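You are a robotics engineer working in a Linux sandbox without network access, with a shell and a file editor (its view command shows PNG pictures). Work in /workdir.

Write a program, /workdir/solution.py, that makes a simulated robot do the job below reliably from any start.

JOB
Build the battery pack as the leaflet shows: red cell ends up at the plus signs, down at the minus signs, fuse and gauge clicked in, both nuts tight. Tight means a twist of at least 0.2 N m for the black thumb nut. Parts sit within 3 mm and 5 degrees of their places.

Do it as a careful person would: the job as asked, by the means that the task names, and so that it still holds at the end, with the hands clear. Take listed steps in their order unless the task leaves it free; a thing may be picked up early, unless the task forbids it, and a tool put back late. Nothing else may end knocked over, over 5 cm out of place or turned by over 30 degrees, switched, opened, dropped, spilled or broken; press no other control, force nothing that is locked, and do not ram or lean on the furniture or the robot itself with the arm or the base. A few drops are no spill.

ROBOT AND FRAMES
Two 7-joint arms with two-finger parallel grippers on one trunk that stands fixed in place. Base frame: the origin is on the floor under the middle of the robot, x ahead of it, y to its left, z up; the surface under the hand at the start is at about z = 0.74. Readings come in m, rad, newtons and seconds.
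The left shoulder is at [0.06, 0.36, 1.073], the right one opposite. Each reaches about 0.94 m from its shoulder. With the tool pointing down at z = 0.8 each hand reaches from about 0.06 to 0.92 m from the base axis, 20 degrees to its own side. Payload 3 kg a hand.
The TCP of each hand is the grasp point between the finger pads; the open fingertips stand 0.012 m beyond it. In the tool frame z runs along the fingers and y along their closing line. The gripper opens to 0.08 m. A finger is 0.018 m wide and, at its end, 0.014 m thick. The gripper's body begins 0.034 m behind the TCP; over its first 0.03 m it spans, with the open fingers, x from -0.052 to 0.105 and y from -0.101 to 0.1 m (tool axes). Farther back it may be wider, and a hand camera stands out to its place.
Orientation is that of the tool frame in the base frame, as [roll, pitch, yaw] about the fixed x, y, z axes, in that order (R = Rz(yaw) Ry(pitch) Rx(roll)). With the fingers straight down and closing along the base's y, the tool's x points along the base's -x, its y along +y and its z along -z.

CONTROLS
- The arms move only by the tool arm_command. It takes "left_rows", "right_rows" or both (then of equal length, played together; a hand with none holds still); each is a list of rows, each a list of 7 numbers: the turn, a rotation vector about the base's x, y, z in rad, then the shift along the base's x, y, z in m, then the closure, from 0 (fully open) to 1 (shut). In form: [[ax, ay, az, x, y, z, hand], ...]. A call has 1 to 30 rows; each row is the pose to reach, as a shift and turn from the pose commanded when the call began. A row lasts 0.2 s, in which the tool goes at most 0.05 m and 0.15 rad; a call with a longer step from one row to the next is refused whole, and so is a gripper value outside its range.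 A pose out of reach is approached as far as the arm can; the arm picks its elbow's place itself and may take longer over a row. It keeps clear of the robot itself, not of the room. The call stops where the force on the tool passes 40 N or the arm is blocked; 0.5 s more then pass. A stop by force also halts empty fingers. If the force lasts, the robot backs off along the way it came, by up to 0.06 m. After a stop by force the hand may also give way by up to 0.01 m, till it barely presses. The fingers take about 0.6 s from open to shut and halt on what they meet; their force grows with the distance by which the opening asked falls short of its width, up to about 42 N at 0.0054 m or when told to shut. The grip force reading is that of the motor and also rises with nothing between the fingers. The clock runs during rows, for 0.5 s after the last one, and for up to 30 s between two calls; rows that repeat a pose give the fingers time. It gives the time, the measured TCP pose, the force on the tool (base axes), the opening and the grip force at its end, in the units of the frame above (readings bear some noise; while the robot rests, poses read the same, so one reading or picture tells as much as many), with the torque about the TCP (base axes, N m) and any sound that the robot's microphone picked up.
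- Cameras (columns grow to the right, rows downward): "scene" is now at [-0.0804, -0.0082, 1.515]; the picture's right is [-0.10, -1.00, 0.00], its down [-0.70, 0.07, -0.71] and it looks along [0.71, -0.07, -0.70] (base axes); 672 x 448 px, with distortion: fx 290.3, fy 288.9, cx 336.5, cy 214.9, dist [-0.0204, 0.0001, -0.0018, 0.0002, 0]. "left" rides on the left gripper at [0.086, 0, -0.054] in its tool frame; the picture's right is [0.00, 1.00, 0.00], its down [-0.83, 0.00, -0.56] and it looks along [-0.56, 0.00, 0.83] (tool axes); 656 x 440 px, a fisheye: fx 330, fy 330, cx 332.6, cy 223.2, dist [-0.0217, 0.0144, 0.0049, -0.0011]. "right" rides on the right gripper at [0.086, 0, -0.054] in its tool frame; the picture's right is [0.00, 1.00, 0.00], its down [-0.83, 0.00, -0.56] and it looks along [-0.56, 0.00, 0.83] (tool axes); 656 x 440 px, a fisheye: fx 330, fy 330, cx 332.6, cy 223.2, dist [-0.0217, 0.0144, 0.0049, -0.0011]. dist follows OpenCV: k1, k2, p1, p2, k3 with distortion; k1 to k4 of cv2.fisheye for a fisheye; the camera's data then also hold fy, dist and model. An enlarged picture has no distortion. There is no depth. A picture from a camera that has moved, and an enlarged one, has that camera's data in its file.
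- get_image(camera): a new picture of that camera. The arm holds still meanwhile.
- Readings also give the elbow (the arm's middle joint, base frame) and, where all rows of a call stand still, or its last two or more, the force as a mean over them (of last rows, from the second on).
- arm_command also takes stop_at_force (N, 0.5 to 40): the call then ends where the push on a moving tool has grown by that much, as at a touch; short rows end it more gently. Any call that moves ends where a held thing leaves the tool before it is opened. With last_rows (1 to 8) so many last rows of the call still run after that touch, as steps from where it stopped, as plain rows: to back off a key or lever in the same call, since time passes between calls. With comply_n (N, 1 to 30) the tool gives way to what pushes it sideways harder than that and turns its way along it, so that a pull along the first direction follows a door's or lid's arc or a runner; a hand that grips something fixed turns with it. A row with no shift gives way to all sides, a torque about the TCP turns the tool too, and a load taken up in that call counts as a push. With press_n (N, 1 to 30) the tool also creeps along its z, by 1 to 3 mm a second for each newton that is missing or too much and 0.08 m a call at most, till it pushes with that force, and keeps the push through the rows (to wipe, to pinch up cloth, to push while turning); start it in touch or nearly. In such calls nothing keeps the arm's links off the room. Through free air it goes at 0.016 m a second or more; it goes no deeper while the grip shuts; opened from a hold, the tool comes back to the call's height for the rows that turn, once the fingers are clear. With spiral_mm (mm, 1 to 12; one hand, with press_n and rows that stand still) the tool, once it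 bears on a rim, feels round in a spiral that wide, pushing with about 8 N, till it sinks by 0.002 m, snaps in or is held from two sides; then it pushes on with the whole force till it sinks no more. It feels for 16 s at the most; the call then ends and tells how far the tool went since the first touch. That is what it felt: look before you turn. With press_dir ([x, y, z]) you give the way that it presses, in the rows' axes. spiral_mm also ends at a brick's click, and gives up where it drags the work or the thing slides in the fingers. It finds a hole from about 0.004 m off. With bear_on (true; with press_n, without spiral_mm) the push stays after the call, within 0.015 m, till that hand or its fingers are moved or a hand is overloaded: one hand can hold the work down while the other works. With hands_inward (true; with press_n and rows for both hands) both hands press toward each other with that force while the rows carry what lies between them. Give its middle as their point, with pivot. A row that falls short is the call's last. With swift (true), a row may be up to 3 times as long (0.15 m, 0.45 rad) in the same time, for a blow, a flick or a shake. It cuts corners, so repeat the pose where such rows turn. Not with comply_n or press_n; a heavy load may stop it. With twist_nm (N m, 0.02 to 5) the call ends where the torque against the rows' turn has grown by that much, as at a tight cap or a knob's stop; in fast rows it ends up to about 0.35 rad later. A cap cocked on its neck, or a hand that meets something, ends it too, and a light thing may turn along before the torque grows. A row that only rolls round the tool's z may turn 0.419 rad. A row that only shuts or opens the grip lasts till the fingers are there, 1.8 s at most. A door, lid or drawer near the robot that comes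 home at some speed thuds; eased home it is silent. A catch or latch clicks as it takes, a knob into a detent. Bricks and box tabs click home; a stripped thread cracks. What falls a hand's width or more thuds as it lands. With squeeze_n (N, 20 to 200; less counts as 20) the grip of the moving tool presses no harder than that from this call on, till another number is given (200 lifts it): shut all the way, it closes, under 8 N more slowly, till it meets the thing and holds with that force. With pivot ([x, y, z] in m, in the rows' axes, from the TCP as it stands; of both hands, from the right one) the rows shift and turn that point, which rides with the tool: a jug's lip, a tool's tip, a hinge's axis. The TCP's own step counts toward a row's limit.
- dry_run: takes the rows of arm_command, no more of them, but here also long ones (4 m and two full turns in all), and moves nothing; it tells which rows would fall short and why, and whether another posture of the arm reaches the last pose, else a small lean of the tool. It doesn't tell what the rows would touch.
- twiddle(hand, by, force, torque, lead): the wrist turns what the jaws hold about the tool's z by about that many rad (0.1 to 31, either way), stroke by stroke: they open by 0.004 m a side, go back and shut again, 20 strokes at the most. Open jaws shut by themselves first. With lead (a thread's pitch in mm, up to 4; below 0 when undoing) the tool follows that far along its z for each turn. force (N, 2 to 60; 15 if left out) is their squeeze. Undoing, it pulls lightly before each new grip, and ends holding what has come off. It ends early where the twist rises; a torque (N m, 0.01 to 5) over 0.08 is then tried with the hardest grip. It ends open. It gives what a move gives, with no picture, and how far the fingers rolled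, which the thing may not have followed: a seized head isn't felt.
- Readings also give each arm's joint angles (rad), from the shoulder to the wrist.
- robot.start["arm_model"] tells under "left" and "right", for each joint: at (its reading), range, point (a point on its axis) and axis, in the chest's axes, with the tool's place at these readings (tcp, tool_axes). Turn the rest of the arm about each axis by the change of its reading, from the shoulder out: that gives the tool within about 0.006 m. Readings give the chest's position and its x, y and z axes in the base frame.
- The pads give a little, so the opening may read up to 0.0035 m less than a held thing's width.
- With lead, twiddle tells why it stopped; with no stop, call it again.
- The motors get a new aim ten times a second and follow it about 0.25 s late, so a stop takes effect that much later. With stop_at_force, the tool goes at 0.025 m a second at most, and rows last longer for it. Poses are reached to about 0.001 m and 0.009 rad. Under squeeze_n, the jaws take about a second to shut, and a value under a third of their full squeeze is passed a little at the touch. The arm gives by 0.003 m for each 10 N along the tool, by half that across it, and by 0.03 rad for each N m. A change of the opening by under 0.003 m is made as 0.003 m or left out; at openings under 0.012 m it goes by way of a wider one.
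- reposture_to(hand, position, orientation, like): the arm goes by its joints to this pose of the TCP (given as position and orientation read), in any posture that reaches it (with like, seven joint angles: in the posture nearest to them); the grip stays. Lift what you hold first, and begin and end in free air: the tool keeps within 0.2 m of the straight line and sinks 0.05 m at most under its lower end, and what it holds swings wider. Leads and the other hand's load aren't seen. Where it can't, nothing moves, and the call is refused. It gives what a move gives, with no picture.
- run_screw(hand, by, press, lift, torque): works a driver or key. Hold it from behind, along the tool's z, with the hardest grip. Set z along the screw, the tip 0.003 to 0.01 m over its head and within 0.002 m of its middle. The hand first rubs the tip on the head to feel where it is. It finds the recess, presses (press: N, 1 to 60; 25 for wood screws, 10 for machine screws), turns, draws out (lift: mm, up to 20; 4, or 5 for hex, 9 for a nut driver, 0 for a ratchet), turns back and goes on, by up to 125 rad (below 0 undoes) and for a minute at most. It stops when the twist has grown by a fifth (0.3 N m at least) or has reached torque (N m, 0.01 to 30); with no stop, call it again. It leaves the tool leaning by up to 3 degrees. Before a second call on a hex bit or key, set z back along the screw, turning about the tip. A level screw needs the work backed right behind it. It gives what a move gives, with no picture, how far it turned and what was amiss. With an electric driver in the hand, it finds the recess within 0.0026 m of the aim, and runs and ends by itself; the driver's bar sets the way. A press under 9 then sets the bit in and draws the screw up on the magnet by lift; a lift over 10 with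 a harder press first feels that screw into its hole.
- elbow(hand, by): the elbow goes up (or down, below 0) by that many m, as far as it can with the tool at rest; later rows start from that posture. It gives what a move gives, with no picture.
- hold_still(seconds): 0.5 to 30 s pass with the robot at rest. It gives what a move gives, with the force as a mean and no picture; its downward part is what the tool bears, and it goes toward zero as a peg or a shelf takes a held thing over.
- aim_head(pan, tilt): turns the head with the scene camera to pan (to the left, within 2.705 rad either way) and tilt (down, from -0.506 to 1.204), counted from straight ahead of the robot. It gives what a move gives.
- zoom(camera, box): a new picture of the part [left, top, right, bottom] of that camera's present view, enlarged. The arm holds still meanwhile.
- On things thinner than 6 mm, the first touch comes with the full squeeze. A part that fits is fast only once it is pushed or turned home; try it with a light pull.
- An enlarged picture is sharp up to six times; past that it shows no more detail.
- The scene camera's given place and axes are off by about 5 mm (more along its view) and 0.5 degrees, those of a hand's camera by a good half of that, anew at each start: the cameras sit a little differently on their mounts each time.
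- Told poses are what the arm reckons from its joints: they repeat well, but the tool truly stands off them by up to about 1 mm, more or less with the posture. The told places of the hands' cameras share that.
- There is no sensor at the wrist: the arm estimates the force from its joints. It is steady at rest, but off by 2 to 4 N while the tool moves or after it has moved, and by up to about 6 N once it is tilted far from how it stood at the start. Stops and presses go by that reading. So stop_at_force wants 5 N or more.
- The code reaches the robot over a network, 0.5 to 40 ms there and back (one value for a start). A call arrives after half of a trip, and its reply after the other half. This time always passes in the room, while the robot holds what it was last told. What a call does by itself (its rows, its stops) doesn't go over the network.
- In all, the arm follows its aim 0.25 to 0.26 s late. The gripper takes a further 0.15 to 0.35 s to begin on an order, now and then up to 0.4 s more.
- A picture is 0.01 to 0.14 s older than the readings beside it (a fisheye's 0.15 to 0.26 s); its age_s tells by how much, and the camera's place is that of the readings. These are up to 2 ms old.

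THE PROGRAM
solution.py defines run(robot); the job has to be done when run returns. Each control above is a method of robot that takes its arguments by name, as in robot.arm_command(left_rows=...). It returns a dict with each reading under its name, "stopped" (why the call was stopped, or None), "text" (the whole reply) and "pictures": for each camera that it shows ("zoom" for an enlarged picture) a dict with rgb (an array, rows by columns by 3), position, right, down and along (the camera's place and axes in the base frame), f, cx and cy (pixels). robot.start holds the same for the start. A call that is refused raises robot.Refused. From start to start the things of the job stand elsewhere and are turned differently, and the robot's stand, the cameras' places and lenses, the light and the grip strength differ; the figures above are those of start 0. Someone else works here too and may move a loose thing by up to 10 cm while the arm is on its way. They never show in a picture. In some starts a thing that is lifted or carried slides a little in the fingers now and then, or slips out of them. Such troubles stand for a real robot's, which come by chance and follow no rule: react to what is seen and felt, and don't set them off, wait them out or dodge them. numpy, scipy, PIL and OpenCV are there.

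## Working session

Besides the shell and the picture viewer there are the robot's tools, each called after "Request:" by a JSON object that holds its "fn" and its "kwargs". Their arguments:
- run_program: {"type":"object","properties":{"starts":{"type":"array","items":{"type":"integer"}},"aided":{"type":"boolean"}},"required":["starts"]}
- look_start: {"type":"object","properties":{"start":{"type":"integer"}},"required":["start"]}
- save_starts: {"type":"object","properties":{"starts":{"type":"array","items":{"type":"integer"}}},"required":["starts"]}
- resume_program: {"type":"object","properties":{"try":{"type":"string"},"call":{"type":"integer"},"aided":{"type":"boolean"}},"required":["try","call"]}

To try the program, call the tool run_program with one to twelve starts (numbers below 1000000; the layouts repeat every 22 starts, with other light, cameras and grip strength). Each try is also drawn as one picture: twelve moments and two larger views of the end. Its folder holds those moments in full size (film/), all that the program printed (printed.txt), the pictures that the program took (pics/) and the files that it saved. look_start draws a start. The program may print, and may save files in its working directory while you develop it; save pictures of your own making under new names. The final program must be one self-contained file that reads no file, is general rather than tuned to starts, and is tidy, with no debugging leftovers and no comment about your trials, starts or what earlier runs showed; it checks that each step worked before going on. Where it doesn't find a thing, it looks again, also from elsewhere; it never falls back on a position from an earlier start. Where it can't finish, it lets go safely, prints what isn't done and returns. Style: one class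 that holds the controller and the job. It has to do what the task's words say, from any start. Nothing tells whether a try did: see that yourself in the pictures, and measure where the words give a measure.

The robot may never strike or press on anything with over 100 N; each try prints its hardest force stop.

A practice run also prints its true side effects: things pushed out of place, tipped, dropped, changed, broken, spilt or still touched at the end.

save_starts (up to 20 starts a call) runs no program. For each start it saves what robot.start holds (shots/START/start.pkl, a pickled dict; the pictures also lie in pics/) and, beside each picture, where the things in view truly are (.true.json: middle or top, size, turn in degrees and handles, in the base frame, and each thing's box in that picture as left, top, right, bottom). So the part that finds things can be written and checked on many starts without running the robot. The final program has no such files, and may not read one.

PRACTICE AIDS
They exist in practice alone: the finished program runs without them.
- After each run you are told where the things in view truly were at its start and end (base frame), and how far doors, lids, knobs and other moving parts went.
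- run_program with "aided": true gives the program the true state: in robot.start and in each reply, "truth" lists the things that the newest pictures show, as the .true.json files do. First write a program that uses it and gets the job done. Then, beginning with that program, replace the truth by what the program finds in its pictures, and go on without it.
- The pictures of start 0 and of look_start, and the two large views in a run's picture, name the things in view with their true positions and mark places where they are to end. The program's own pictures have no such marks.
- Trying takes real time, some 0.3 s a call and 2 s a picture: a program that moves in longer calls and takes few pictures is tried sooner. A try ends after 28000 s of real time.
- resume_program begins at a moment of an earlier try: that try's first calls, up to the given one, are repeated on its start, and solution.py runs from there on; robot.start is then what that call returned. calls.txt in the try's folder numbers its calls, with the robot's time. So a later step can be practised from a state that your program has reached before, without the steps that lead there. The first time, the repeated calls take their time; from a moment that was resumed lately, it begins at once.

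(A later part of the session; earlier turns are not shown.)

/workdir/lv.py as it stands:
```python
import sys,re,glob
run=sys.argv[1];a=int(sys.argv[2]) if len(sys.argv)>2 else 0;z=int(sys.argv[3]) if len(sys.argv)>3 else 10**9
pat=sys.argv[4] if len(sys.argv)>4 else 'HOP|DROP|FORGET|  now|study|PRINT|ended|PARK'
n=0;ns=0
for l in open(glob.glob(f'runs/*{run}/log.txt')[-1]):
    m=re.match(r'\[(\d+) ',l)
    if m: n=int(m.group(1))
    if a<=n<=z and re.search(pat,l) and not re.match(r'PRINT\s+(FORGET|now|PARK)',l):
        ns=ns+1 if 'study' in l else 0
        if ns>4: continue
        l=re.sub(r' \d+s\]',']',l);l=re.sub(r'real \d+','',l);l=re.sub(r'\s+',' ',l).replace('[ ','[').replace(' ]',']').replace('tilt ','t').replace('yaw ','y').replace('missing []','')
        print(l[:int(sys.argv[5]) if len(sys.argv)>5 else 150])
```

```bash
cd /workdir; cat src/i_job.py src/z_run.py; cat dev_tail.py build.py full.py w1.py
```

```text
    # ------------------------------------------------------------ the job

    def steps(self, base):
        """The leaflet's steps as (name, kind, seats), for a holder that stands at base."""
        return [(name, kind, [(self.holder if kind == "holder" else base) @ pose(np.append(at, SEATS[kind]) * MM) @ stand
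                              for at in places]) for name, kind, places, stand in STEPS]

    def loose(self, kind, seat):
        """The parts that are yet to be fitted; of the cells, those that stand the wrong way up come last."""
        parts = [part for part in self.parts if part["kind"] == kind and not part["built"]]
        return [part for part in parts if kind != "cell" or part["place"][2, 2] * seat[2, 2] > -0.5] or parts

    def vacant(self, kind, seats):
        return [seat for seat in seats if not any(
            part["built"] and part["kind"] == kind and np.linalg.norm(part["place"][:2, 3] - seat[:2, 3]) < 0.008
            for part in self.parts)]

    def goals(self, kind, seats):
        """The places over these seats at which a part may be let go, with their costs."""
        lifts = np.array(self.kinds[kind].get("lifts", [0])) * MM
        return (np.array([shifted(seat, lift * Z) for seat in seats for lift in lifts]),
                np.tile(lifts - lifts[0], len(seats)) / 0.01)

    def next_hop(self, kind, seats):
        """The best hop that brings a loose part of this kind nearer to one of the seats, or clears its way."""
        parts = self.loose(kind, seats[0])
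        parts = [part for part in parts if part["place"][2, 3] > self.holder[2, 3] + 0.037
                 and np.linalg.norm((part["place"] - seats[0])[:2, 3]) < 0.1] or parts
        for planner in (lambda part: self.plan(part, *self.goals(kind, seats)),
                        lambda part: self.askew(kind, part["place"]) > 10 and self.turn_over(part),
                        self.unblock, self.turn_over):
            hops = list(filter(None, map(planner, parts)))
            if hops:
                return min(hops, key=lambda hop: hop["cost"])
        return None

    def move_aside(self, part, aside=lambda places: np.ones(len(places), bool)):
        """The best hop of a part to a free place, among those that aside allows."""
        seats = [seat for _, kind, seats in self.steps(self.holder) if kind == part["kind"] for seat in seats]
        return self.plan(part, *self.goals(part["kind"], seats), aside)

    def access(self, part, without=(), extra=()):
        """The least cost of taking a part in any way, with the hand and the tool's pose for that."""
        facts, relief = self.kinds[part["kind"]], self.relief([part, *without], extra)
        ways = [facts[name] for name in ("grips", "rough") if name in facts]
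        if self.askew(part["kind"], part["place"]) > 10:
            ways.append(self.grabs(part))
        options = [(cost.min(), hand, tools.reshape(-1, 4, 4)[cost.argmin()]) for grips in ways
                   for hand, cost, tools in zip(self.SIDES, *self.taking(part, grips, relief))]
        return min(options, key=lambda option: option[0])

    def unblock(self, part):
        """A hop that takes a neighbour out of the way of the hand that is to take this part; None if none does."""
        empty = sum(other["built"] for other in self.parts) == 1
        others = [other for other in self.parts
                  if other is not part and (not other["built"] or empty and other["kind"] == "holder")]
        others.sort(key=lambda other: np.linalg.norm((other["place"] - part["place"])[:2, 3]))
        enough = min(self.access(part)[0] - 1, 100)
        for group in [[other] for other in others[:4]] + [others[:count] for count in (2, 3, 4, 6, None)]:
            cost, hand, tool = self.access(part, group)
            fingers = cKDTree(carry(tool, np.vstack([self.finger_points(0.04), self.palm_skin])))
            wrist = cKDTree(self.posture(hand, tool[None])[0][0])

            def room(other, places):
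                points = carry(places, self.kinds[other["kind"]]["skin"])
                return np.minimum(fingers.query(points)[0], wrist.query(points)[0] - BALL - 0.01).min(-1)

            blocking = [other for other in group if cost < enough and room(other, other["place"]) < 0.02]
            for least, other in product((0.035, 0.02), blocking):
                hop = self.move_aside(other, lambda places: room(other, places) > least)
                if hop:
                    return hop
        return None

    def make_room(self):
        """Moves the parts that the growing pack would put out of reach, while the holder can still give way."""
        kinds, pack = [], []
        for _, kind, seats in self.steps(self.holder):
            for _ in range(6):
                gone = [part for part in self.parts if part["kind"] in kinds]
                shut_in = [part for part in self.loose(kind, seats[0]) if kind not in ("holder", "cell")
                           and self.access(part, gone, pack)[0] > min(self.access(part)[0] + HOP, 100)]
                hop = shut_in and (self.move_aside(shut_in[0]) or self.unblock(shut_in[0]))
                if not hop:
                    break
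                self.perform(hop)
            kinds.append(kind)
            pack += [(self.models[kind], seat) for seat in seats]

    def deliver(self, hop):
        """Brings the held part to the hop's place, by the means that suit it."""
        hand, place, kind, holder = hop["hand"], hop["place"], hop["part"]["kind"], self.the("holder")
        if hop["purpose"] == "stage":
            self.set_down(hand, place, hop["rough"])
        elif kind == "holder":
            self.set_down(hand, place, False)
            self.let_go(hand, hop["width"] + PLAY)
            self.rub_in(hand, holder)
        elif hop["purpose"] == "nest" and kind == "fuse":
            stand = dict(kind="stand", place=self.spot(*FUSE_STAND))
            self.plug(hand, stand, inverse(stand["place"]) @ place)
        elif hop["purpose"] == "nest":
            self.put(hand, place, min(self.scenery, key=lambda item: np.linalg.norm((item[1] - place)[:2, 3])))
        elif kind == "nut":
            self.screw_on(hand, place, hop["width"] + PLAY)
        elif kind in SOCKETS:
            self.plug(hand, self.the("board"), inverse(holder["place"] @ pose(SEATS["board"] * MM * Z)) @ place)
        elif kind == "link":
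            self.put(hand, place, (self.models["frame"], holder["place"] @ pose(SEATS["frame"] * MM * Z)))
        else:
            self.put(hand, place, self.item(holder))

    def resting(self, hop, seats):
        """Where a part should come to rest when it is let go at the end of a hop."""
        kind, place = hop["part"]["kind"], hop["place"]
        if hop["purpose"] == "goal":
            seat = min(seats, key=lambda seat: np.linalg.norm((seat - place)[:2, 3]))
            return pose(seat[:3, 3], place[:3, :3])
        return self.spot(*FUSE_STAND) if hop["purpose"] == "nest" and kind == "fuse" else place

    def locate(self, part, place, views):
        """Fits a part that has just been let go near this place; returns where it is and how well that matches."""
        kind, loosely = part["kind"], len(views) > 1
        spread = (2, 2, 3 if loosely else 0.4, 2 + 3 * loosely, 2 + 3 * loosely, 4)
        guesses = [place] + [part["place"]] * loosely
        if kind == "nut":
            guesses = [guess @ turned for guess in guesses for turned in spun([0, 10, 20])]
        others = self.around(place[:3, 3], part)
        return max((self.fit(self.models[kind], guess, views, others, spread, finest=0.6 if kind == "nut" else 0.3)
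                    for guess in guesses), key=lambda finding: finding[1])

    def review(self, hop, seats, delivered):
        """Looks at how the part has come to lie; it counts as built only if it is seen in its seat."""
        part, kind = hop["part"], hop["part"]["kind"]
        near = np.linalg.norm((part["place"] - hop["place"])[:2, 3]) < 0.01
        arrived = delivered or near and kind not in FASTENERS
        place = self.resting(hop, seats) if arrived else part["place"]
        middle, radius = self.middle(kind, place), self.kinds[kind]["radius"] + 0.012
        found, match = self.locate(part, place, [self.snap(hop["hand"], middle, radius)])
        aloft = not arrived and self.gap(self.relief([part])[5], place, self.kinds[kind]["skin"]) > 0.02
        if not aloft and (match < 0.45 or not self.sits(kind, found, place)):
            views = [self.look(middle, radius, 0.2, (0.45, side, -1)) for side in (0.55, -0.55)]
            found, match = self.locate(part, place, list(filter(None, views))) if any(views) else (found, match)
        if match < 0.4 or aloft:
            self.forget(part)
        else:
            part["built"] = arrived and hop["purpose"] == "goal" and self.sits(kind, found, place)
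            part["place"] = found if arrived and hop["purpose"] == "goal" else self.settled(kind, found)

    def sits(self, kind, place, seat):
        moved, turned = self.apart(kind, place, seat)
        return moved < 2.5 * MM and turned < 0.7 if kind == "holder" else moved < 4 * MM and turned < 5

    def perform(self, hop, seats=()):
        """Carries out a hop. After a mishap the part is set down, or looked for, and left for a new try."""
        hand, taken, delivered = hop["hand"], False, False
        try:
            taken = self.take(hop)
            if taken:
                hop["part"]["built"] = False
                self.deliver(hop)
                self.let_go(hand, hop["width"] + PLAY)
                delivered = True
        except RuntimeError as mishap:
            print(mishap)
            hop["part"]["failed"].append(hop["take"])
            if self.held[hand]:
                self.hold_on(hand)
        if taken:
            self.retire(self.OTHER[hand])
            self.rise(hand, 0.045)
            self.review(hop, seats, delivered)

    def hold_on(self, hand):
        """Empties a hand after a mishap: what it still holds is set down on the mat."""
        try:
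            self.play(hand, [self.aim[hand]] * 4)
            if self.opening(hand) > 2 * MM:
                self.park(hand)
        except RuntimeError:
            self.play(hand, [self.aim[hand]] * 4)
            if self.opening(hand) > 2 * MM:
                raise
        self.let_go(hand, self.opening(hand) + 0.03 * bool(self.held[hand]))

    def carry_out(self, step):
        """Fills the seats of one of the leaflet's steps."""
        name, kind, seats = self.steps(self.the("holder")["place"])[step]
        for _ in range(12 + 4 * len(seats)):
            for part in self.loose(kind, seats[0]):
                part["built"] = kind not in FASTENERS and any(
                    self.sits(kind, part["place"], seat) for seat in self.vacant(kind, seats))
            if not self.vacant(kind, seats):
                return
            hop = self.next_hop(kind, self.vacant(kind, seats))
            if hop is None:
                raise RuntimeError(f"there is no way to fit the {name}")
            self.perform(hop, seats)
        if self.vacant(kind, seats):
            raise RuntimeError(f"too many tries at the {name}")

    def build(self):
        """Does the whole job, and tells what is left undone if it can't."""
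        step = 0
        try:
            self.survey()
            self.make_room()
            for step in range(len(STEPS)):
                self.carry_out(step)
            print("The pack is built.")
        except (RuntimeError, self.robot.Refused) as trouble:
            print(f"Stopped: {trouble}. Not done: {', '.join(name for name, *_ in STEPS[step:])}.")
        for hand in self.SIDES:
            try:
                if self.held[hand]:
                    self.hold_on(hand)
                self.retire(hand)
            except (RuntimeError, self.robot.Refused) as trouble:
                print(f"The {hand} hand could not be cleared: {trouble}.")


def run(robot):
    PackBuilder(robot).build()


import pickle, os, time, sys, traceback
np.set_printoptions(precision=1, suppress=True, linewidth=170)
def lean_of(t): return int(round(np.linalg.norm(swing_and_yaw(t)[0]) / DEG))
class Dev(PackBuilder):
    count = 0
    KEEP = ('arm_model', 'holder', 'offset', 'skew', 'mount', 'parts', 'held', 'aim', 'closure', 'arrivals', 'leaflet', 'mat_colour', 'count', 'lens')
    def __init__(self, robot, state=None):
        global print
        print = lambda *a, p=print: (self.out.write('PRINT ' + ' '.join(map(str, a)) + '\n'), p(f'[{self.count}]', *a))
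        self.out = open('log.txt', 'w'); self.fits = []; self.views = []; self.t0 = time.time(); self.quiet = 0
        self.arm_model = robot.start.get('arm_model')
        if state:
            S = pickle.load(open(state, 'rb')); start = robot.start
            robot.start = dict(start, pictures=S['lens'])
        super().__init__(robot)
        if state:
            self.__dict__.update(S); self.lay_out()
            if 'holder' in self.missing(): self.parts.insert(0, dict(kind='holder', place=self.holder, built=True, failed=[]))
    def save(self, why=''):
        pickle.dump({k: getattr(self, k) for k in self.KEEP}, open(f'state{self.count}.pkl', 'wb')); self.say('STATE', self.count, why)
    def say(self, *a, loud=False):
        t = ' '.join(f'{x:.2f}' if isinstance(x, (float, np.floating)) else str(x) for x in a)
        self.out.write(f"[{self.count} {self.now['time']:.0f}s] {t}\n"); self.out.flush()
        if loud: print(t)
    def loc(self, p):
        q = inverse(self.holder) @ p
        return f"{q[:3, 3] * 1e3} tilt {np.degrees(np.arccos(min(1, abs(q[2, 2])))):.1f} yaw {np.degrees(np.arctan2(*q[1::-1, 0 if abs(q[2, 0]) < .8 else 2])):.1f}"
    def call(self, control, **arguments):
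        reply = super().call(control, **arguments)
        self.count += 1
        extra = {k: v for k, v in reply.items() if k not in ('text', 'pictures', 'truth', 'time', 'stopped') and not k.startswith(('left', 'right', 'chest', 'head')) and v}
        extra.pop('stop', 0); extra = {k: v for k, v in extra.items() if not k.startswith(('stop', 'the left tool', 'the right tool'))}
        if reply.get('stopped') and 'stop_at_force' not in arguments or extra: self.say('  reply:', str(reply.get('stopped')).split('): ')[-1].split(';')[0][:120], str(extra)[:300])
        self.last = reply
        for h in self.SIDES:
            if h + '_rows' in arguments and self.arm_model and self.last_relief and self.holder is not None: self.wristlog(h)
        if control in ('elbow', 'reposture_to'): h = arguments['hand']; self.say('  ' + control, h, self.swivel(h) / DEG, np.array(self.now[h + '_joint angles']), 'tool moved', np.linalg.norm((self.tool(h) - self.aim[h])[:3, 3]) * 1e3)
        return reply
    last_relief = None; least_room = (1, 0)
    def relief(self, *a, **k):
        r = super().relief(*a, **k)
        if sys._getframe(1).f_code.co_name == 'travel': self.last_relief = r
        return r
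    def wristlog(self, h):
        M = self.arm_model[h]; T = np.eye(4); J = []
        for p, a, q0, q in zip(M['point'], M['axis'], M['at'], self.now[h + '_joint angles']):
            p, a = np.array(p), unit(np.array(a)); J.append((carry(T, p) + [0, 0, 1.0728], T[:3, :3] @ a)); R = turn(a * (q - q0)); T = T @ pose(p - R @ p, R)
        guess = self.posture(h, self.tool(h)[None])[0][0]; hinge = J[5][1] * np.sign(M['axis'][5][1]) * -self.SIDES[h]; fore = J[4][1] * np.sign(M['axis'][4][0])
        balls = J[4][0] + BALLS @ np.array([hinge, fore]); real, told = self.headroom(self.last_relief, balls), self.headroom(self.last_relief, guess)
        self.least_room = min(self.least_room, (round(float(real), 3), self.count))
        if min(real, told) < 0.025: self.say('  wrist', h, 'room', real * 1e3, 'model', told * 1e3, 'lean', lean_of(self.tool(h)), 'ball off', (balls - guess)[2] * 1e3)
    def view_of(self, hand, picture):
        v = super().view_of(hand, picture); v['number'] = self.count + 0; v['age'] = picture.get('age_s', 0); v['width'] = self.opening(hand)
        self.views.append({k: x for k, x in v.items() if k not in ('log', 'screens')})
        return v
    def fit(self, model, place, views, others=(), *a, **k):
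        r = super().fit(model, place, views, others, *a, **k)
        if not self.quiet:
            name = lambda m: next((n for n, x in self.models.items() if x is m), None)
            self.fits.append(dict(view=[v['number'] for v in views], kind=name(model), start=place, place=r[0], share=r[1], others=[(name(m), p) for m, p in others if name(m)]))
            d = r[0] @ inverse(place)
            if not self.mute: self.say('    fit', name(model), 'v', *[v['number'] for v in views], r[1], 'moved', (r[0][:3, 3] - place[:3, 3]) * 1e3, turn_of(d) / DEG)
        return r
    def hush(name):
        def f(self, *a, **k):
            self.quiet += 1
            try: return getattr(PackBuilder, name)(self, *a, **k)
            finally: self.quiet -= 1
        return f
    scan, calibrate, find_leaflet, find_holder = map(hush, ('scan', 'calibrate', 'find_leaflet', 'find_holder'))
    def study(self, kind, place, *a):
        r = super().study(kind, place, *a); self.say('  study', kind, self.loc(r[0]), r[1]); return r
    def forget(self, part):
        self.say('FORGET', part['kind'], self.loc(part['place']), loud=True); super().forget(part)
        self.say('  now', self.parts[-1]['kind'], self.loc(self.parts[-1]['place']), 'missing', self.missing(), loud=True)
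    def lower(self, hand, goal, *a, **k):
        r = super().lower(hand, goal, *a, **k)
        self.say('  lower', 'STOP' if self.last['stopped'] else '', 'short', r * 1e3, 'xy', (self.tool(hand) - goal)[:2, 3] * 1e3, 'F', np.array(self.now[hand + '_ft_force'])); return r
    def press(self, hand, force, *a, **k):
        t = self.tool(hand); r = super().press(hand, force, *a, **k)
        self.say('  press', force, k, 'moved', (self.tool(hand) - t)[:3, 3] * 1e3, 'F', np.array(self.now[hand + '_ft_force'])); return r
    def set_jaws(self, hand, o):
        super().set_jaws(hand, o); self.screwing or self.say('  jaws', o * 1e3, '->', self.opening(hand) * 1e3)
    def perform(self, hop, *a):
        self.save()
        self.say('HOP', hop['part']['kind'], hop['hand'], hop['purpose'], 'rough' * int(hop['rough']), 'cost', hop['cost'], 'lean', lean_of(hop['take']), lean_of(hop['place'] @ inverse(hop['part']['place']) @ hop['take']), 'from', self.loc(hop['part']['place']), 'real', int(time.time() - self.t0))
        r = super().perform(hop, *a)
        self.say('  ended', self.loc(hop['part']['place']), 'built' * bool(hop['part']['built'])); return r
    def adjust(self, scene, spread, *a, **k):
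        r = super().adjust(scene, spread, *a, **k)
        if len(spread) == 18: self.lined = scene(r[0]), r[0], r[1]
        return r
    def line_up(self, hand, base, k, hands):
        r = super().line_up(hand, base, k, hands); sights, values, share = self.lined
        name = lambda m: next((n for n, x in self.models.items() if x is m), None)
        for m, p, v, o in sights:
            self.fits.append(dict(view=[v['number']], kind=name(m), start=p, place=p, share=share, others=[(name(m), p) for m, p in o if name(m)]))
        q = inverse(base['place'] @ k) @ self.tool(hand) @ inverse(self.held[hand][1]) @ pose(-6.9 * MM * Z)
        self.say('  line_up', share, 'tip', q[:3, 3] * 1e3, turn_of(q) / DEG, 'values', values / spreads(np.ones(18))); return r
    feeding = film = None
    def feed(self, hand, home, *a):
        self.feeding = home; self.trace = []
        try: r = super().feed(hand, home, *a)
        finally: self.feeding = None; self.say('  fed', ' '.join(self.trace))
        self.say('  feed ->', r); return r
    def play(self, hand, poses, **k):
        r = super().play(hand, poses, **k)
        if self.screwing is not None and 'twist_nm' in k:
            f = self.force(hand); self.screwing.append(f"{self.now[hand + '_ft_torque'][2]:.2f}({np.hypot(*f[:2]):.0f},{f[2]:.0f})" + (f"!{np.linalg.norm(turn_of(inverse(poses[0]) @ self.tool(hand))) / DEG:.0f}" if r else ''))
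        if self.feeding is not None:
            H = self.holder[:3, :3].T; o = H @ (self.tool(hand) - self.feeding)[:3, 3] * 1e3; f = H @ self.force(hand)
            self.trace.append(f'{o[2]:.1f}:{f[2]:.0f}({o[0]:.1f},{o[1]:.1f}|{f[0]:.0f},{f[1]:.0f})')
            if self.film and f[2] > self.film:
                keep = self.now; self.film = f[2] + 4; [self.snap(h, self.feeding[:3, 3] - 0.012 * Z, 0.028) for h in self.SIDES]; self.now = keep; self.trace.append(f'<{self.count}>')
        return r
    def check_grip(self, hand, *a):
        g = self.held[hand][1]; n = len(self.fits); self.mute = 1
        try: super().check_grip(hand, *a)
        finally:
            self.mute = 0; d = inverse(self.held[hand][1]) @ inverse(inverse(g))
            self.say('  grip', self.held[hand][0]['kind'], 'v', a[0]['number'], 'best', max(f['share'] for f in self.fits[n:]), 'n', len(self.fits) - n, 'moved', (inverse(self.held[hand][1]) - inverse(g))[:3, 3] * 1e3, turn_of(d) / DEG)
    mute = 0
    def locate(self, part, place, views):
        self.mute = 1; r = super().locate(part, place, views); self.mute = 0
        self.say('  locate v', *[v['number'] for v in views], r[1], self.loc(r[0]), 'off', self.apart(part['kind'], r[0], place)[0] * 1e3); return r
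    def screw_on(self, *a):
        self.screwing = []
        try: super().screw_on(*a)
        finally: self.say('  strokes', ' '.join(self.screwing)); self.screwing = None
    screwing = None
    def park(self, hand):
        self.say('PARK', loud=True); super().park(hand)
    def dump(self):
        keep = {k: v for k, v in self.__dict__.items() if k in ('holder', 'offset', 'skew', 'mount', 'parts', 'views', 'fits', 'held')}
        pickle.dump(keep, open('dump.pkl', 'wb'))
import sys,glob
s=''.join(open(f).read() for f in sorted(glob.glob('/workdir/src/[a-y]_*.py')))
if len(sys.argv)>1: s+=open('/workdir/dev_tail.py').read()+open('/workdir/'+sys.argv[1]).read()+''.join('\n'+a for a in sys.argv[2:])+'\n'
else: s+=open('/workdir/src/z_run.py').read()
open('/workdir/solution.py','w').write(s)
def run(robot):
    b = Dev(robot)
    try:
        b.build()
    except Exception:
        print(traceback.format_exc()[-1200:])
    b.save('end'); b.dump(); print('real', int(time.time() - b.t0), 'sim', int(b.now['time']), 'calls', b.count, 'room', b.least_room, 'offset', b.offset['left'] * 1e3)
def run(robot):
    b = Dev(robot, '/workdir/runs/041_start44/state83.pkl'); say = b.say; b.say = lambda *a, loud=False: say(*a, loud='elbow' not in a[0])
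    f = b.kinds['hood']; grips, rough = f['grips'], f['rough']
    f['grips'] = dict(grips, costs=grips['costs'] + 7)
    for roll in (17, 12, 6):
        f['rough'] = b.sift('hood', [g for r in (roll, -roll) for g in pinches((0, 0, 3 + roll / 4), Y, 58 + abs(r) / 3, [0], rolls=[r])])
        hop = b.move_aside(b.the('hood'))
        if hop: b.perform(hop)
        else: print('no hop', roll)
    b.dump()
```

```bash
cd /workdir; python lv.py 046_start70 780 1010 . 900 | grep -v "elbow\|    fit" | head -50; grep -h "  grip " runs/046_start*/log.txt | awk '{print}' | grep " nut\| cell" | awk '{ $1="";$2=""; print}' | sort -k2,2 | head -150 | cut -c1-100
```

```text
[834] reply: the torque grew by the amount asked {} 
[838] reply: the torque grew by the amount asked {} 
[842] reply: the torque grew by the amount asked {} 
[843] strokes 0.01(3,1) 0.02(5,0) 0.10(1,1) 0.03(4,2) 0.02(3,-1) -0.01(2,-1) 0.02(4,-1) 0.09(3,2) -0.08(4,-1) 0.01(1,-0) 0.01(5,-1) 0.11(3,-2) 0.07(2,0) 0.09(3,-2) 0.14(3,-1) 0.09(3,-3) 0.07(1,-2) 0.21(2,-2) 0.07(0,-2)!19 0.34(2,-1)!1 0.04(1,-2)!1 
[844] jaws 33.20 -> 32.90 
[846] locate v 846 0.68 [62.7 1. 110.1] t0.5 y159.0 off 0.67 
[846] ended [62.7 1. 110.1] t0.5 y159.0 built 
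[846] STATE 846 
[846] HOP nut right goal cost 1.73 lean 30 30 from [418.4 -147.3 -8.] t0.0 y110.7 
[850] fit nut v 850 0.68 moved [0.4 0.9 0.] [0. 0. 0.2] 
[850] fit nut v 850 0.63 moved [0.5 0.7 0.6] [1.3 0.7 0.2] 
[852] lower short 0.03 xy [-0.4 0.3] F [1.3 1.1 -1.6] 
[853] lower short 0.13 xy [-0.2 0.] F [1.9 0.7 -1.4] 
[854] jaws 0.00 -> 24.80 
[859] grip nut v 859 best 0.72 n 15 moved [0. -0.2 0.4] [-0.4 3.6 0.3] 
[859] fit holder v 859 0.98 moved [0.5 0.2 0.] [0. 0. -0.] 
[861] lower STOP short 5.96 xy [-0.1 0.3] F [-0.8 1.8 0.1] 
[882] reply: the torque grew by the amount asked {} 
[886] reply: the torque grew by the amount asked {} 
[890] reply: the torque grew by the amount asked {} 
[894] reply: the torque grew by the amount asked {} 
[898] reply: the torque grew by the amount asked {} 
[902] reply: the torque grew by the amount asked {} 
[906] reply: the torque grew by the amount asked {} 
[910] reply: the torque grew by the amount asked {} 
[914] reply: the torque grew by the amount asked {} 
[918] reply: the torque grew by the amount asked {} 
[922] reply: the torque grew by the amount asked {} 
[938] reply: the torque grew by the amount asked {} 
[954] reply: the torque grew by the amount asked {} 
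[962] reply: the torque grew by the amount asked {} 
[970] reply: the torque grew by the amount asked {} 
[974] reply: the torque grew by the amount asked {} 
[994] reply: the torque grew by the amount asked {} 
[998] strokes 0.23(3,-9) 0.05(3,2) 0.07(3,5) 0.05(2,6) 0.20(5,6) 0.15(3,-1)!4 0.18(3,-0)!7 0.14(3,-2)!7 0.13(1,0)!6 -0.02(1,0)!4 0.14(1,-1)!4 0.07(1,-2)!7 0.10(2,-3)!7 0.07(2,-0)!1 0.15(1,2)!6 0.22(2,-1)!7 -0.02(4,2) 0.18(3,4) 0.17(5,10) 0.16(3,1)!59 0.25(4,-1) 0.14(4,2) 0.13(3,-1) 0.24(1,-3)!83 0.24(3,0) 0.08(2,-2)!54 0.10(3,1) 0.18(2,-2)!50 0.03(1,-1)!85 0.17(3,-1) 0.05(4,4) 0.11(2,-1) 0.09(2,-2) 0.14(2,-2)!86 
PRINT the nut does not get tight 
[1000] locate v 1000 0.21 [-58.5 1.5 115.5] t2.3 y-29.8 off 2.49 
[1008] locate v 1004 1008 0.14 [-60.2 2.7 113.4] t4.4 y-20.9 off 2.41 
[1008] FORGET nut [-61.2 2.1 115.7] t0.6 y-30.0 
  grip cell v 100 best 0.71 n 5 moved [0.1 0.6 0.3] [ 0. -0. 0.1]
  grip cell v 100 best 0.72 n 1 moved [ 0.2 -0.3 0.4] [-0.4 -0. -0.1]
  grip cell v 100 best 0.72 n 1 moved [0.5 0.4 0.4] [ 0.3 -0.1 -0. ]
  grip cell v 103 best 0.66 n 15 moved [ 0.3 0. -0.1] [-0. 0. 0.2]
  grip cell v 108 best 0.74 n 1 moved [-0.6 0.8 -0.1] [ 0.3 -0. 0.1]
  grip cell v 110 best 0.81 n 1 moved [0.2 0.1 0. ] [-0.2 -0.1 0.1]
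  grip cell v 115 best 0.64 n 15 moved [0. 0.4 0.2] [0. 0.1 0.1]
  grip cell v 116 best 0.74 n 1 moved [-0.5 -0. -0.1] [-0. 0. 0.]
  grip cell v 117 best 0.84 n 1 moved [ 0.1 -0.2 0. ] [ 0.1 -0. -0.1]
  grip cell v 121 best 0.75 n 1 moved [-1.1 0.1 1.3] [0.3 0.7 0.1]
  grip cell v 123 best 0.77 n 1 moved [ 0.6 -0.1 0.5] [ 0.3 -0. 0. ]
  grip cell v 123 best 0.79 n 1 moved [-0.5 -0. 0.5] [-0.3 -0.1 -0.1]
  grip cell v 126 best 0.81 n 1 moved [-0.7 0.7 0.2] [ 0.3 0.1 -0.3]
  grip cell v 127 best 0.87 n 1 moved [-0.5 -0.1 -0. ] [ 0.3 -0.2 0.1]
  grip cell v 131 best 0.76 n 1 moved [0.5 0.3 0.4] [ 0.3 -0.1 0.1]
  grip cell v 132 best 0.78 n 1 moved [ 0.1 -0. -0.2] [-0.3 -0.2 -0. ]
  grip cell v 136 best 0.81 n 1 moved [ 0. -0. 0.1] [-0.2 -0.1 0.1]
  grip cell v 141 best 0.64 n 15 moved [-2. -0.4 2.9] [-0. 1.8 -0.1]
  grip cell v 143 best 0.68 n 15 moved [-1.5 -0.1 1.7] [ 0.3 1.9 -0.1]
  grip cell v 143 best 0.75 n 1 moved [-0.1 0. 0.2] [-0.4 0.1 0.3]
  grip cell v 146 best 0.81 n 1 moved [-0.1 0. 0.3] [ 0.3 -0.3 -0. ]
  grip cell v 148 best 0.81 n 1 moved [-0.3 -0.3 -0. ] [ 0.8 -0. 0.1]
  grip cell v 150 best 0.77 n 1 moved [-1.9 0.4 0.1] [-0.3 -0.2 0.3]
  grip cell v 151 best 0.81 n 1 moved [-0.2 0.2 -0.7] [-0.5 -0.2 0.1]
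  grip cell v 152 best 0.85 n 1 moved [ 0.5 0.2 -0. ] [-0.6 -0.2 -0.1]
  grip cell v 157 best 0.63 n 15 moved [-0.4 -0.1 0.4] [-0.2 -0.2 0.3]
  grip cell v 160 best 0.73 n 15 moved [-0.9 0.8 0.9] [-0.3 0.7 0.1]
  grip cell v 165 best 0.77 n 1 moved [0.3 0.1 0.4] [0.4 0. 0.2]
  grip cell v 165 best 0.78 n 1 moved [-0.1 0.1 -0.4] [-0. 0.1 0.1]
  grip cell v 167 best 0.65 n 15 moved [ 1.6 0.2 -0.5] [ 0.3 -0.1 -0.1]
  grip cell v 168 best 0.68 n 15 moved [ 0.3 0.1 -0.7] [-0.1 -0.2 0. ]
  grip cell v 168 best 0.68 n 15 moved [ 1.3 0.6 -0.6] [0.4 0.1 0.1]
  grip cell v 171 best 0.81 n 1 moved [0.2 0.3 0. ] [-0.7 -0.2 -0. ]
  grip cell v 172 best 0.71 n 15 moved [0.5 0. 0.2] [ 0.3 -0.1 -0. ]
  grip cell v 182 best 0.65 n 15 moved [-0.3 0.3 -0.3] [0.7 0.1 0.1]
  grip cell v 182 best 0.73 n 1 moved [ 0.4 -0.1 -0.6] [ 0.1 -0.3 -0. ]
  grip cell v 186 best 0.66 n 15 moved [ 0.3 -0.3 0.1] [-0.2 0.1 -0.1]
  grip cell v 187 best 0.67 n 15 moved [0.4 0. 0. ] [ 0.5 -0.1 0.1]
  grip cell v 187 best 0.73 n 1 moved [ 0.5 0.2 -0.7] [-0.1 -0.4 -0. ]
  grip cell v 188 best 0.62 n 15 moved [0.3 0.1 0.1] [-0.4 0.1 0.2]
  grip cell v 189 best 0.62 n 15 moved [-0.4 -0.8 0.3] [-0.3 -0.2 0.1]
  grip cell v 199 best 0.68 n 15 moved [-0.3 0.3 -1. ] [-0.4 -0.4 -0.1]
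  grip cell v 203 best 0.69 n 15 moved [-0.1 -0.1 0.2] [ 0. -0.2 -0. ]
  grip cell v 204 best 0.71 n 15 moved [ 0.1 0.2 -0.6] [-0.1 -0.3 0.1]
  grip cell v 204 best 0.72 n 15 moved [ 1.4 -0.4 -0.1] [0.3 0. 0.2]
  grip cell v 205 best 0.62 n 15 moved [-1. -0.1 0.3] [-0.2 -0.1 0.2]
  grip cell v 207 best 0.62 n 15 moved [-0.9 -0.8 0.9] [-0.5 1.5 0.1]
  grip cell v 208 best 0.66 n 15 moved [ 0.2 0.3 -0.7] [ 0.4 -0.1 0.1]
  grip cell v 208 best 0.69 n 15 moved [ 0.3 0.3 -0.3] [ 0.6 -0.1 -0.1]
  grip cell v 210 best 0.76 n 1 moved [ 0.1 0.2 -0.2] [0.3 0.1 0.1]
  grip cell v 217 best 0.67 n 15 moved [ 0.5 -0.2 -0.7] [-0.1 0.1 0.1]
  grip cell v 220 best 0.66 n 15 moved [-0.1 0.3 -0.3] [ 0. -0.4 0. ]
  grip cell v 220 best 0.72 n 5 moved [ 0.6 0.1 -0.3] [ 0.1 -0.2 0.1]
  grip cell v 224 best 0.63 n 15 moved [-0.5 0.3 0.1] [ 0.1 0.3 -0.1]
  grip cell v 224 best 0.71 n 15 moved [ 0.5 -0.3 -0.3] [ 0.7 0.3 -0.1]
  grip cell v 224 best 0.76 n 1 moved [ 0.3 0.4 -0.6] [-0.5 -0.5 0. ]
  grip cell v 226 best 0.76 n 1 moved [ 0.4 0.2 -0.4] [ 0.1 -0.1 0. ]
  grip cell v 227 best 0.62 n 15 moved [ 0.4 -0.8 -0.5] [-0.1 -0.3 -0.4]
  grip cell v 227 best 0.70 n 15 moved [-1. 0. 0.5] [-0.1 -0.1 0.2]
  grip cell v 238 best 0.74 n 1 moved [ 0.5 -0.3 -1.4] [ 0.5 -0.3 0. ]
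  grip cell v 244 best 0.69 n 15 moved [-1.2 0.4 2.1] [0.2 0.9 0.2]
  grip cell v 248 best 0.55 n 15 moved [-0.3 -0.6 0.1] [-0.4 -0.1 0.1]
  grip cell v 248 best 0.65 n 15 moved [ 1.4 0.4 -0.4] [ 0. -0.3 -0.1]
  grip cell v 249 best 0.84 n 1 moved [-0.9 0.1 0.4] [ 0. -0. 0.2]
  grip cell v 252 best 0.75 n 1 moved [-1.4 -0.2 0.5] [-0.3 -0.1 -0.1]
  grip cell v 266 best 0.76 n 1 moved [-0.7 -0.2 0.5] [ 0.3 -0.7 0.3]
  grip cell v 271 best 0.84 n 1 moved [-0.3 0.2 0. ] [-0.2 -0. -0.1]
  grip cell v 275 best 0.85 n 1 moved [-0.1 0.3 0.5] [-0.5 -0.1 -0.1]
  grip cell v 287 best 0.71 n 15 moved [ 0.9 0.1 -0.1] [0.7 0. 0. ]
  grip cell v 293 best 0.62 n 15 moved [-0.2 -0.2 0.4] [-0.4 -0.5 0.4]
  grip cell v 295 best 0.67 n 15 moved [-0.2 -0.7 0.2] [-0.6 -0. -0.4]
  grip cell v 309 best 0.58 n 15 moved [-0.8 -0.5 1.1] [-0.7 0.9 0. ]
  grip cell v 310 best 0.69 n 15 moved [-0.1 0.1 0.1] [-0.3 -0.2 0.2]
  grip cell v 324 best 0.69 n 15 moved [ 1. -0.1 -0.4] [-0.5 -0.2 0.1]
  grip cell v 326 best 0.82 n 1 moved [-0.2 0.1 0.3] [-0.5 -0.1 0.1]
  grip cell v 332 best 0.77 n 1 moved [ 0.9 -0.2 -0.3] [ 0.3 -0.3 0.1]
  grip cell v 340 best 0.66 n 15 moved [ 0.6 -0.1 -0.4] [-0. -0.2 0.1]
  grip cell v 344 best 0.54 n 15 moved [-0.3 -0.5 0.4] [ 0.4 -0.3 -0.1]
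  grip cell v 353 best 0.68 n 15 moved [-0.1 -0.3 0.6] [ 0.2 -0.2 0. ]
  grip cell v 357 best 0.65 n 15 moved [ 0.5 -0.3 -0.6] [-0.1 -0. 0.1]
  grip cell v 365 best 0.74 n 15 moved [-1.3 -0. 1.3] [-0.4 1.6 0.2]
  grip cell v 373 best 0.67 n 15 moved [-0.4 -0.6 -0. ] [-0.7 -0. 0. ]
  grip cell v 375 best 0.60 n 15 moved [ 0.5 0.2 -0.1] [ 0.1 -1.9 0. ]
  grip cell v 387 best 0.87 n 1 moved [-0.5 0.1 0.2] [-0.5 0.3 0.2]
  grip cell v 403 best 0.69 n 15 moved [ 0.2 -0.2 -0.4] [-0.6 -0.1 -0.1]
  grip cell v 417 best 0.70 n 15 moved [-0. -0.4 -0.3] [-0.4 -0. 0.1]
  grip cell v 438 best 0.68 n 15 moved [-0.1 -0.7 -0.7] [ 0.5 -0.5 -0. ]
  grip cell v 460 best 0.76 n 1 moved [-0.8 -0.2 1.4] [ 0.7 1.4 -0.3]
  grip cell v 94 best 0.72 n 3 moved [-0.2 0.7 0.2] [ 0.3 0.1 -0.2]
  grip cell v 94 best 0.85 n 1 moved [ 0.8 -0.3 0.3] [ 0.6 -0.2 -0.1]
  grip cell v 96 best 0.77 n 1 moved [-0.7 -0.2 0.6] [-0.3 0.1 -0.2]
  grip nut v 548 best 0.61 n 15 moved [-0.6 0.5 -1.4] [-0.1 0.1 0.1]
  grip nut v 571 best 0.60 n 15 moved [-0.2 -0.6 -0.3] [-0.2 -0.3 0.1]
  grip nut v 591 best 0.61 n 15 moved [-0.3 -0.7 -0.4] [-0. -0. -0.]
  grip nut v 625 best 0.58 n 15 moved [-2.1 0.5 -0.6] [-0.4 0.2 -0.1]
  grip nut v 633 best 0.63 n 15 moved [ 1. -0.3 -0.6] [ 0.1 -0.1 0.1]
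  grip nut v 639 best 0.57 n 15 moved [-0.9 1. -0.1] [-0.3 -0.2 0.1]
  grip nut v 651 best 0.54 n 15 moved [ 0.6 -0.1 -1. ] [-0.5 0.3 -0.1]
  grip nut v 653 best 0.62 n 15 moved [-0.5 0.4 -1. ] [-0.1 0.1 -0. ]
  grip nut v 662 best 0.65 n 15 moved [-0.1 -0. -0.8] [-0.5 -0. -0.1]
  grip nut v 671 best 0.60 n 15 moved [ 0.2 -0.3 -0.6] [-0. 0. 0.2]
  grip nut v 698 best 0.65 n 15 moved [-0.6 -0.4 -0.1] [-0.1 -0. 0.2]
  grip nut v 734 best 0.74 n 1 moved [-0.3 -0.4 -0.1] [-0. -1. -0.]
  grip nut v 740 best 0.58 n 15 moved [-0.1 -0.5 0.4] [-0.1 -0.3 0. ]
  grip nut v 740 best 0.59 n 15 moved [-1.3 1.1 -0.6] [-0.3 -0.3 -0.2]
  grip nut v 748 best 0.62 n 15 moved [-1.1 -0.2 -0.8] [1.8 1.9 0.4]
  grip nut v 753 best 0.61 n 15 moved [ 0.1 -0.5 -0.8] [-0.1 0.2 0.7]
  grip nut v 759 best 0.61 n 15 moved [ 0.5 -0.5 0.2] [-0. -0.1 -0.1]
  grip nut v 781 best 0.60 n 15 moved [ 0.5 0.4 -0.8] [-0.3 -0.3 0.1]
  grip nut v 803 best 0.62 n 15 moved [-1.1 0.2 0. ] [ 0.3 0. -0. ]
  grip nut v 827 best 0.61 n 15 moved [ 1. -0.2 -0.5] [ 0.1 0.1 -0. ]
  grip nut v 841 best 0.76 n 1 moved [ 1.3 -0.4 -1.1] [-0.2 -0.7 0.1]
  grip nut v 859 best 0.72 n 15 moved [ 0. -0.2 0.4] [-0.4 3.6 0.3]
  grip nut v 929 best 0.68 n 15 moved [ 1.3 -0. -1.2] [ 0.1 -0.2 0.4]
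```

```bash
cd /workdir; for r in runs/04[2-6]_start*; do awk -v r=$r '/HOP nut/{h=$0; sub(/.*lean/,"lean",h); sub(/from.*/,"",h)} /grip nut/{g=$0; sub(/.*moved/,"",g)} /lower STOP short/{s=$0; sub(/.*short/,"short",s); sub(/F.*/,"",s)} /strokes/{n=0; first=""; for(i=4;i<=NF;i++){n++; if($i ~ /!/ && first=="") first=n}; print substr(r,6), h, g, s, "n", n, "first stop", first, $4, $5, $6}' $r/log.txt; done 2>/dev/null | tr -s ' ' | cut -c1-190
```

```text
046_start66 lean 0 0 [ 1. -0.3 -0.6] [ 0.1 -0.1 0.1] short 3.55 xy [-0.4 0. ] n 21 first stop 19 -0.13(2,2) -0.07(4,3) -0.09(3,3)
046_start66 lean 22 22 [-0.3 -0.4 -0.1] [-0. -1. -0.] short 3.27 xy [-0.4 0.8] n 21 first stop 19 -0.05(5,2) -0.07(6,-0) 0.01(5,3)
046_start67 lean 0 0 [-0.1 -0.5 0.4] [-0.1 -0.3 0. ] short 3.25 xy [-0.5 0. ] n 21 first stop 19 0.05(3,2) 0.10(6,2) -0.01(5,1)
046_start67 lean 22 22 [ 1.3 -0.4 -1.1] [-0.2 -0.7 0.1] short 3.59 xy [-0.4 0.4] n 22 first stop 19 0.30(2,2) 0.08(3,1) 0.13(2,-0)
046_start68 lean 0 0 [-0.3 -0.7 -0.4] [-0. -0. -0.] short 3.47 xy [-0.1 0.2] n 22 first stop 1 0.02(2,1)!12 -0.09(3,2) -0.03(2,2)!100
046_start68 lean 7 7 [-0.6 -0.4 -0.1] [-0.1 -0. 0.2] short 2.98 xy [-0.6 0.5] n 21 first stop 19 -0.15(1,3) -0.12(4,3) -0.03(3,3)
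046_start69 lean 0 0 [ 0.6 -0.1 -1. ] [-0.5 0.3 -0.1] short 3.37 xy [-0.1 0.1] n 21 first stop 19 -0.06(3,2) -0.06(4,-1) -0.18(3,0)
046_start69 lean 0 0 [ 0.1 -0.5 -0.8] [-0.1 0.2 0.7] short 3.45 xy [-0.1 0.4] n 22 first stop 8 0.18(2,3) -0.17(3,0) 0.02(5,2)
046_start70 lean 7 7 [ 0.5 -0.5 0.2] [-0. -0.1 -0.1] short 3.16 xy [-0. 0.] n 21 first stop 19 0.01(3,1) 0.02(5,0) 0.10(1,1)
046_start70 lean 30 30 [ 0. -0.2 0.4] [-0.4 3.6 0.3] short 5.96 xy [-0.1 0.3] n 34 first stop 6 0.23(3,-9) 0.05(3,2) 0.07(3,5)
046_start71 lean 0 0 [ 1. -0.2 -0.5] [ 0.1 0.1 -0. ] short 3.39 xy [-0.5 -0.7] n 21 first stop 19 0.03(3,3) 0.15(3,1) 0.11(2,-0)
046_start71 lean 14 14 [ 1.3 -0. -1.2] [ 0.1 -0.2 0.4] short 3.47 xy [-0.5 0.5] n 22 first stop 6 -0.02(4,4) 0.15(4,3) -0.08(2,-0)
046_start72 lean 0 0 [-0.9 1. -0.1] [-0.3 -0.2 0.1] short 3.24 xy [-0.5 0.5] n 21 first stop 18 0.23(3,1) 0.08(4,1) 0.11(4,1)
046_start72 lean 0 0 [-1.3 1.1 -0.6] [-0.3 -0.3 -0.2] short 2.99 xy [-0.5 1.5] n 21 first stop 19 0.14(7,1) 0.13(5,2) 0.11(6,2)
046_start73 lean 0 0 [-0.6 0.5 -1.4] [-0.1 0.1 0.1] short 4.32 xy [0.1 0.1] n 22 first stop 4 -0.13(4,1) 0.01(4,1) 0.12(5,0)
046_start73 lean 0 0 [-0.5 0.4 -1. ] [-0.1 0.1 -0. ] short 3.66 xy [-0. 0.2] n 23 first stop 3 0.08(8,2) -0.02(4,-1) 0.12(0,1)!48
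046_start74 lean 0 0 [-2.1 0.5 -0.6] [-0.4 0.2 -0.1] short 3.57 xy [-0.2 0.3] n 21 first stop 19 0.05(4,1) -0.12(1,3) -0.03(3,1)
046_start74 lean 9 0 [-1.1 -0.2 -0.8] [1.8 1.9 0.4] short 3.32 xy [-0.1 0.4] n 24 first stop 19 -0.10(5,1) 0.01(2,3) -0.15(3,3)
046_start75 lean 0 0 [-0.2 -0.6 -0.3] [-0.2 -0.3 0.1] short 3.07 xy [-0.5 -0.1] n 21 first stop 19 -0.05(5,5) 0.01(5,2) 0.11(5,2)
046_start75 lean 0 0 [ 0.2 -0.3 -0.6] [-0. 0. 0.2] short 2.84 xy [-0.4 0.3] n 21 first stop 19 -0.06(4,4) 0.03(3,2) -0.18(6,2)
046_start76 lean 7 7 [-0.1 -0. -0.8] [-0.5 -0. -0.1] short 3.24 xy [0.2 0.2] n 26 first stop 19 -0.13(3,2) -0.08(4,1) -0.09(1,2)
046_start76 lean 0 0 [-1.1 0.2 0. ] [ 0.3 0. -0. ] short 2.79 xy [0.4 0.1] n 28 first stop 19 0.17(2,2) 0.14(2,-0) 0.02(1,1)
```

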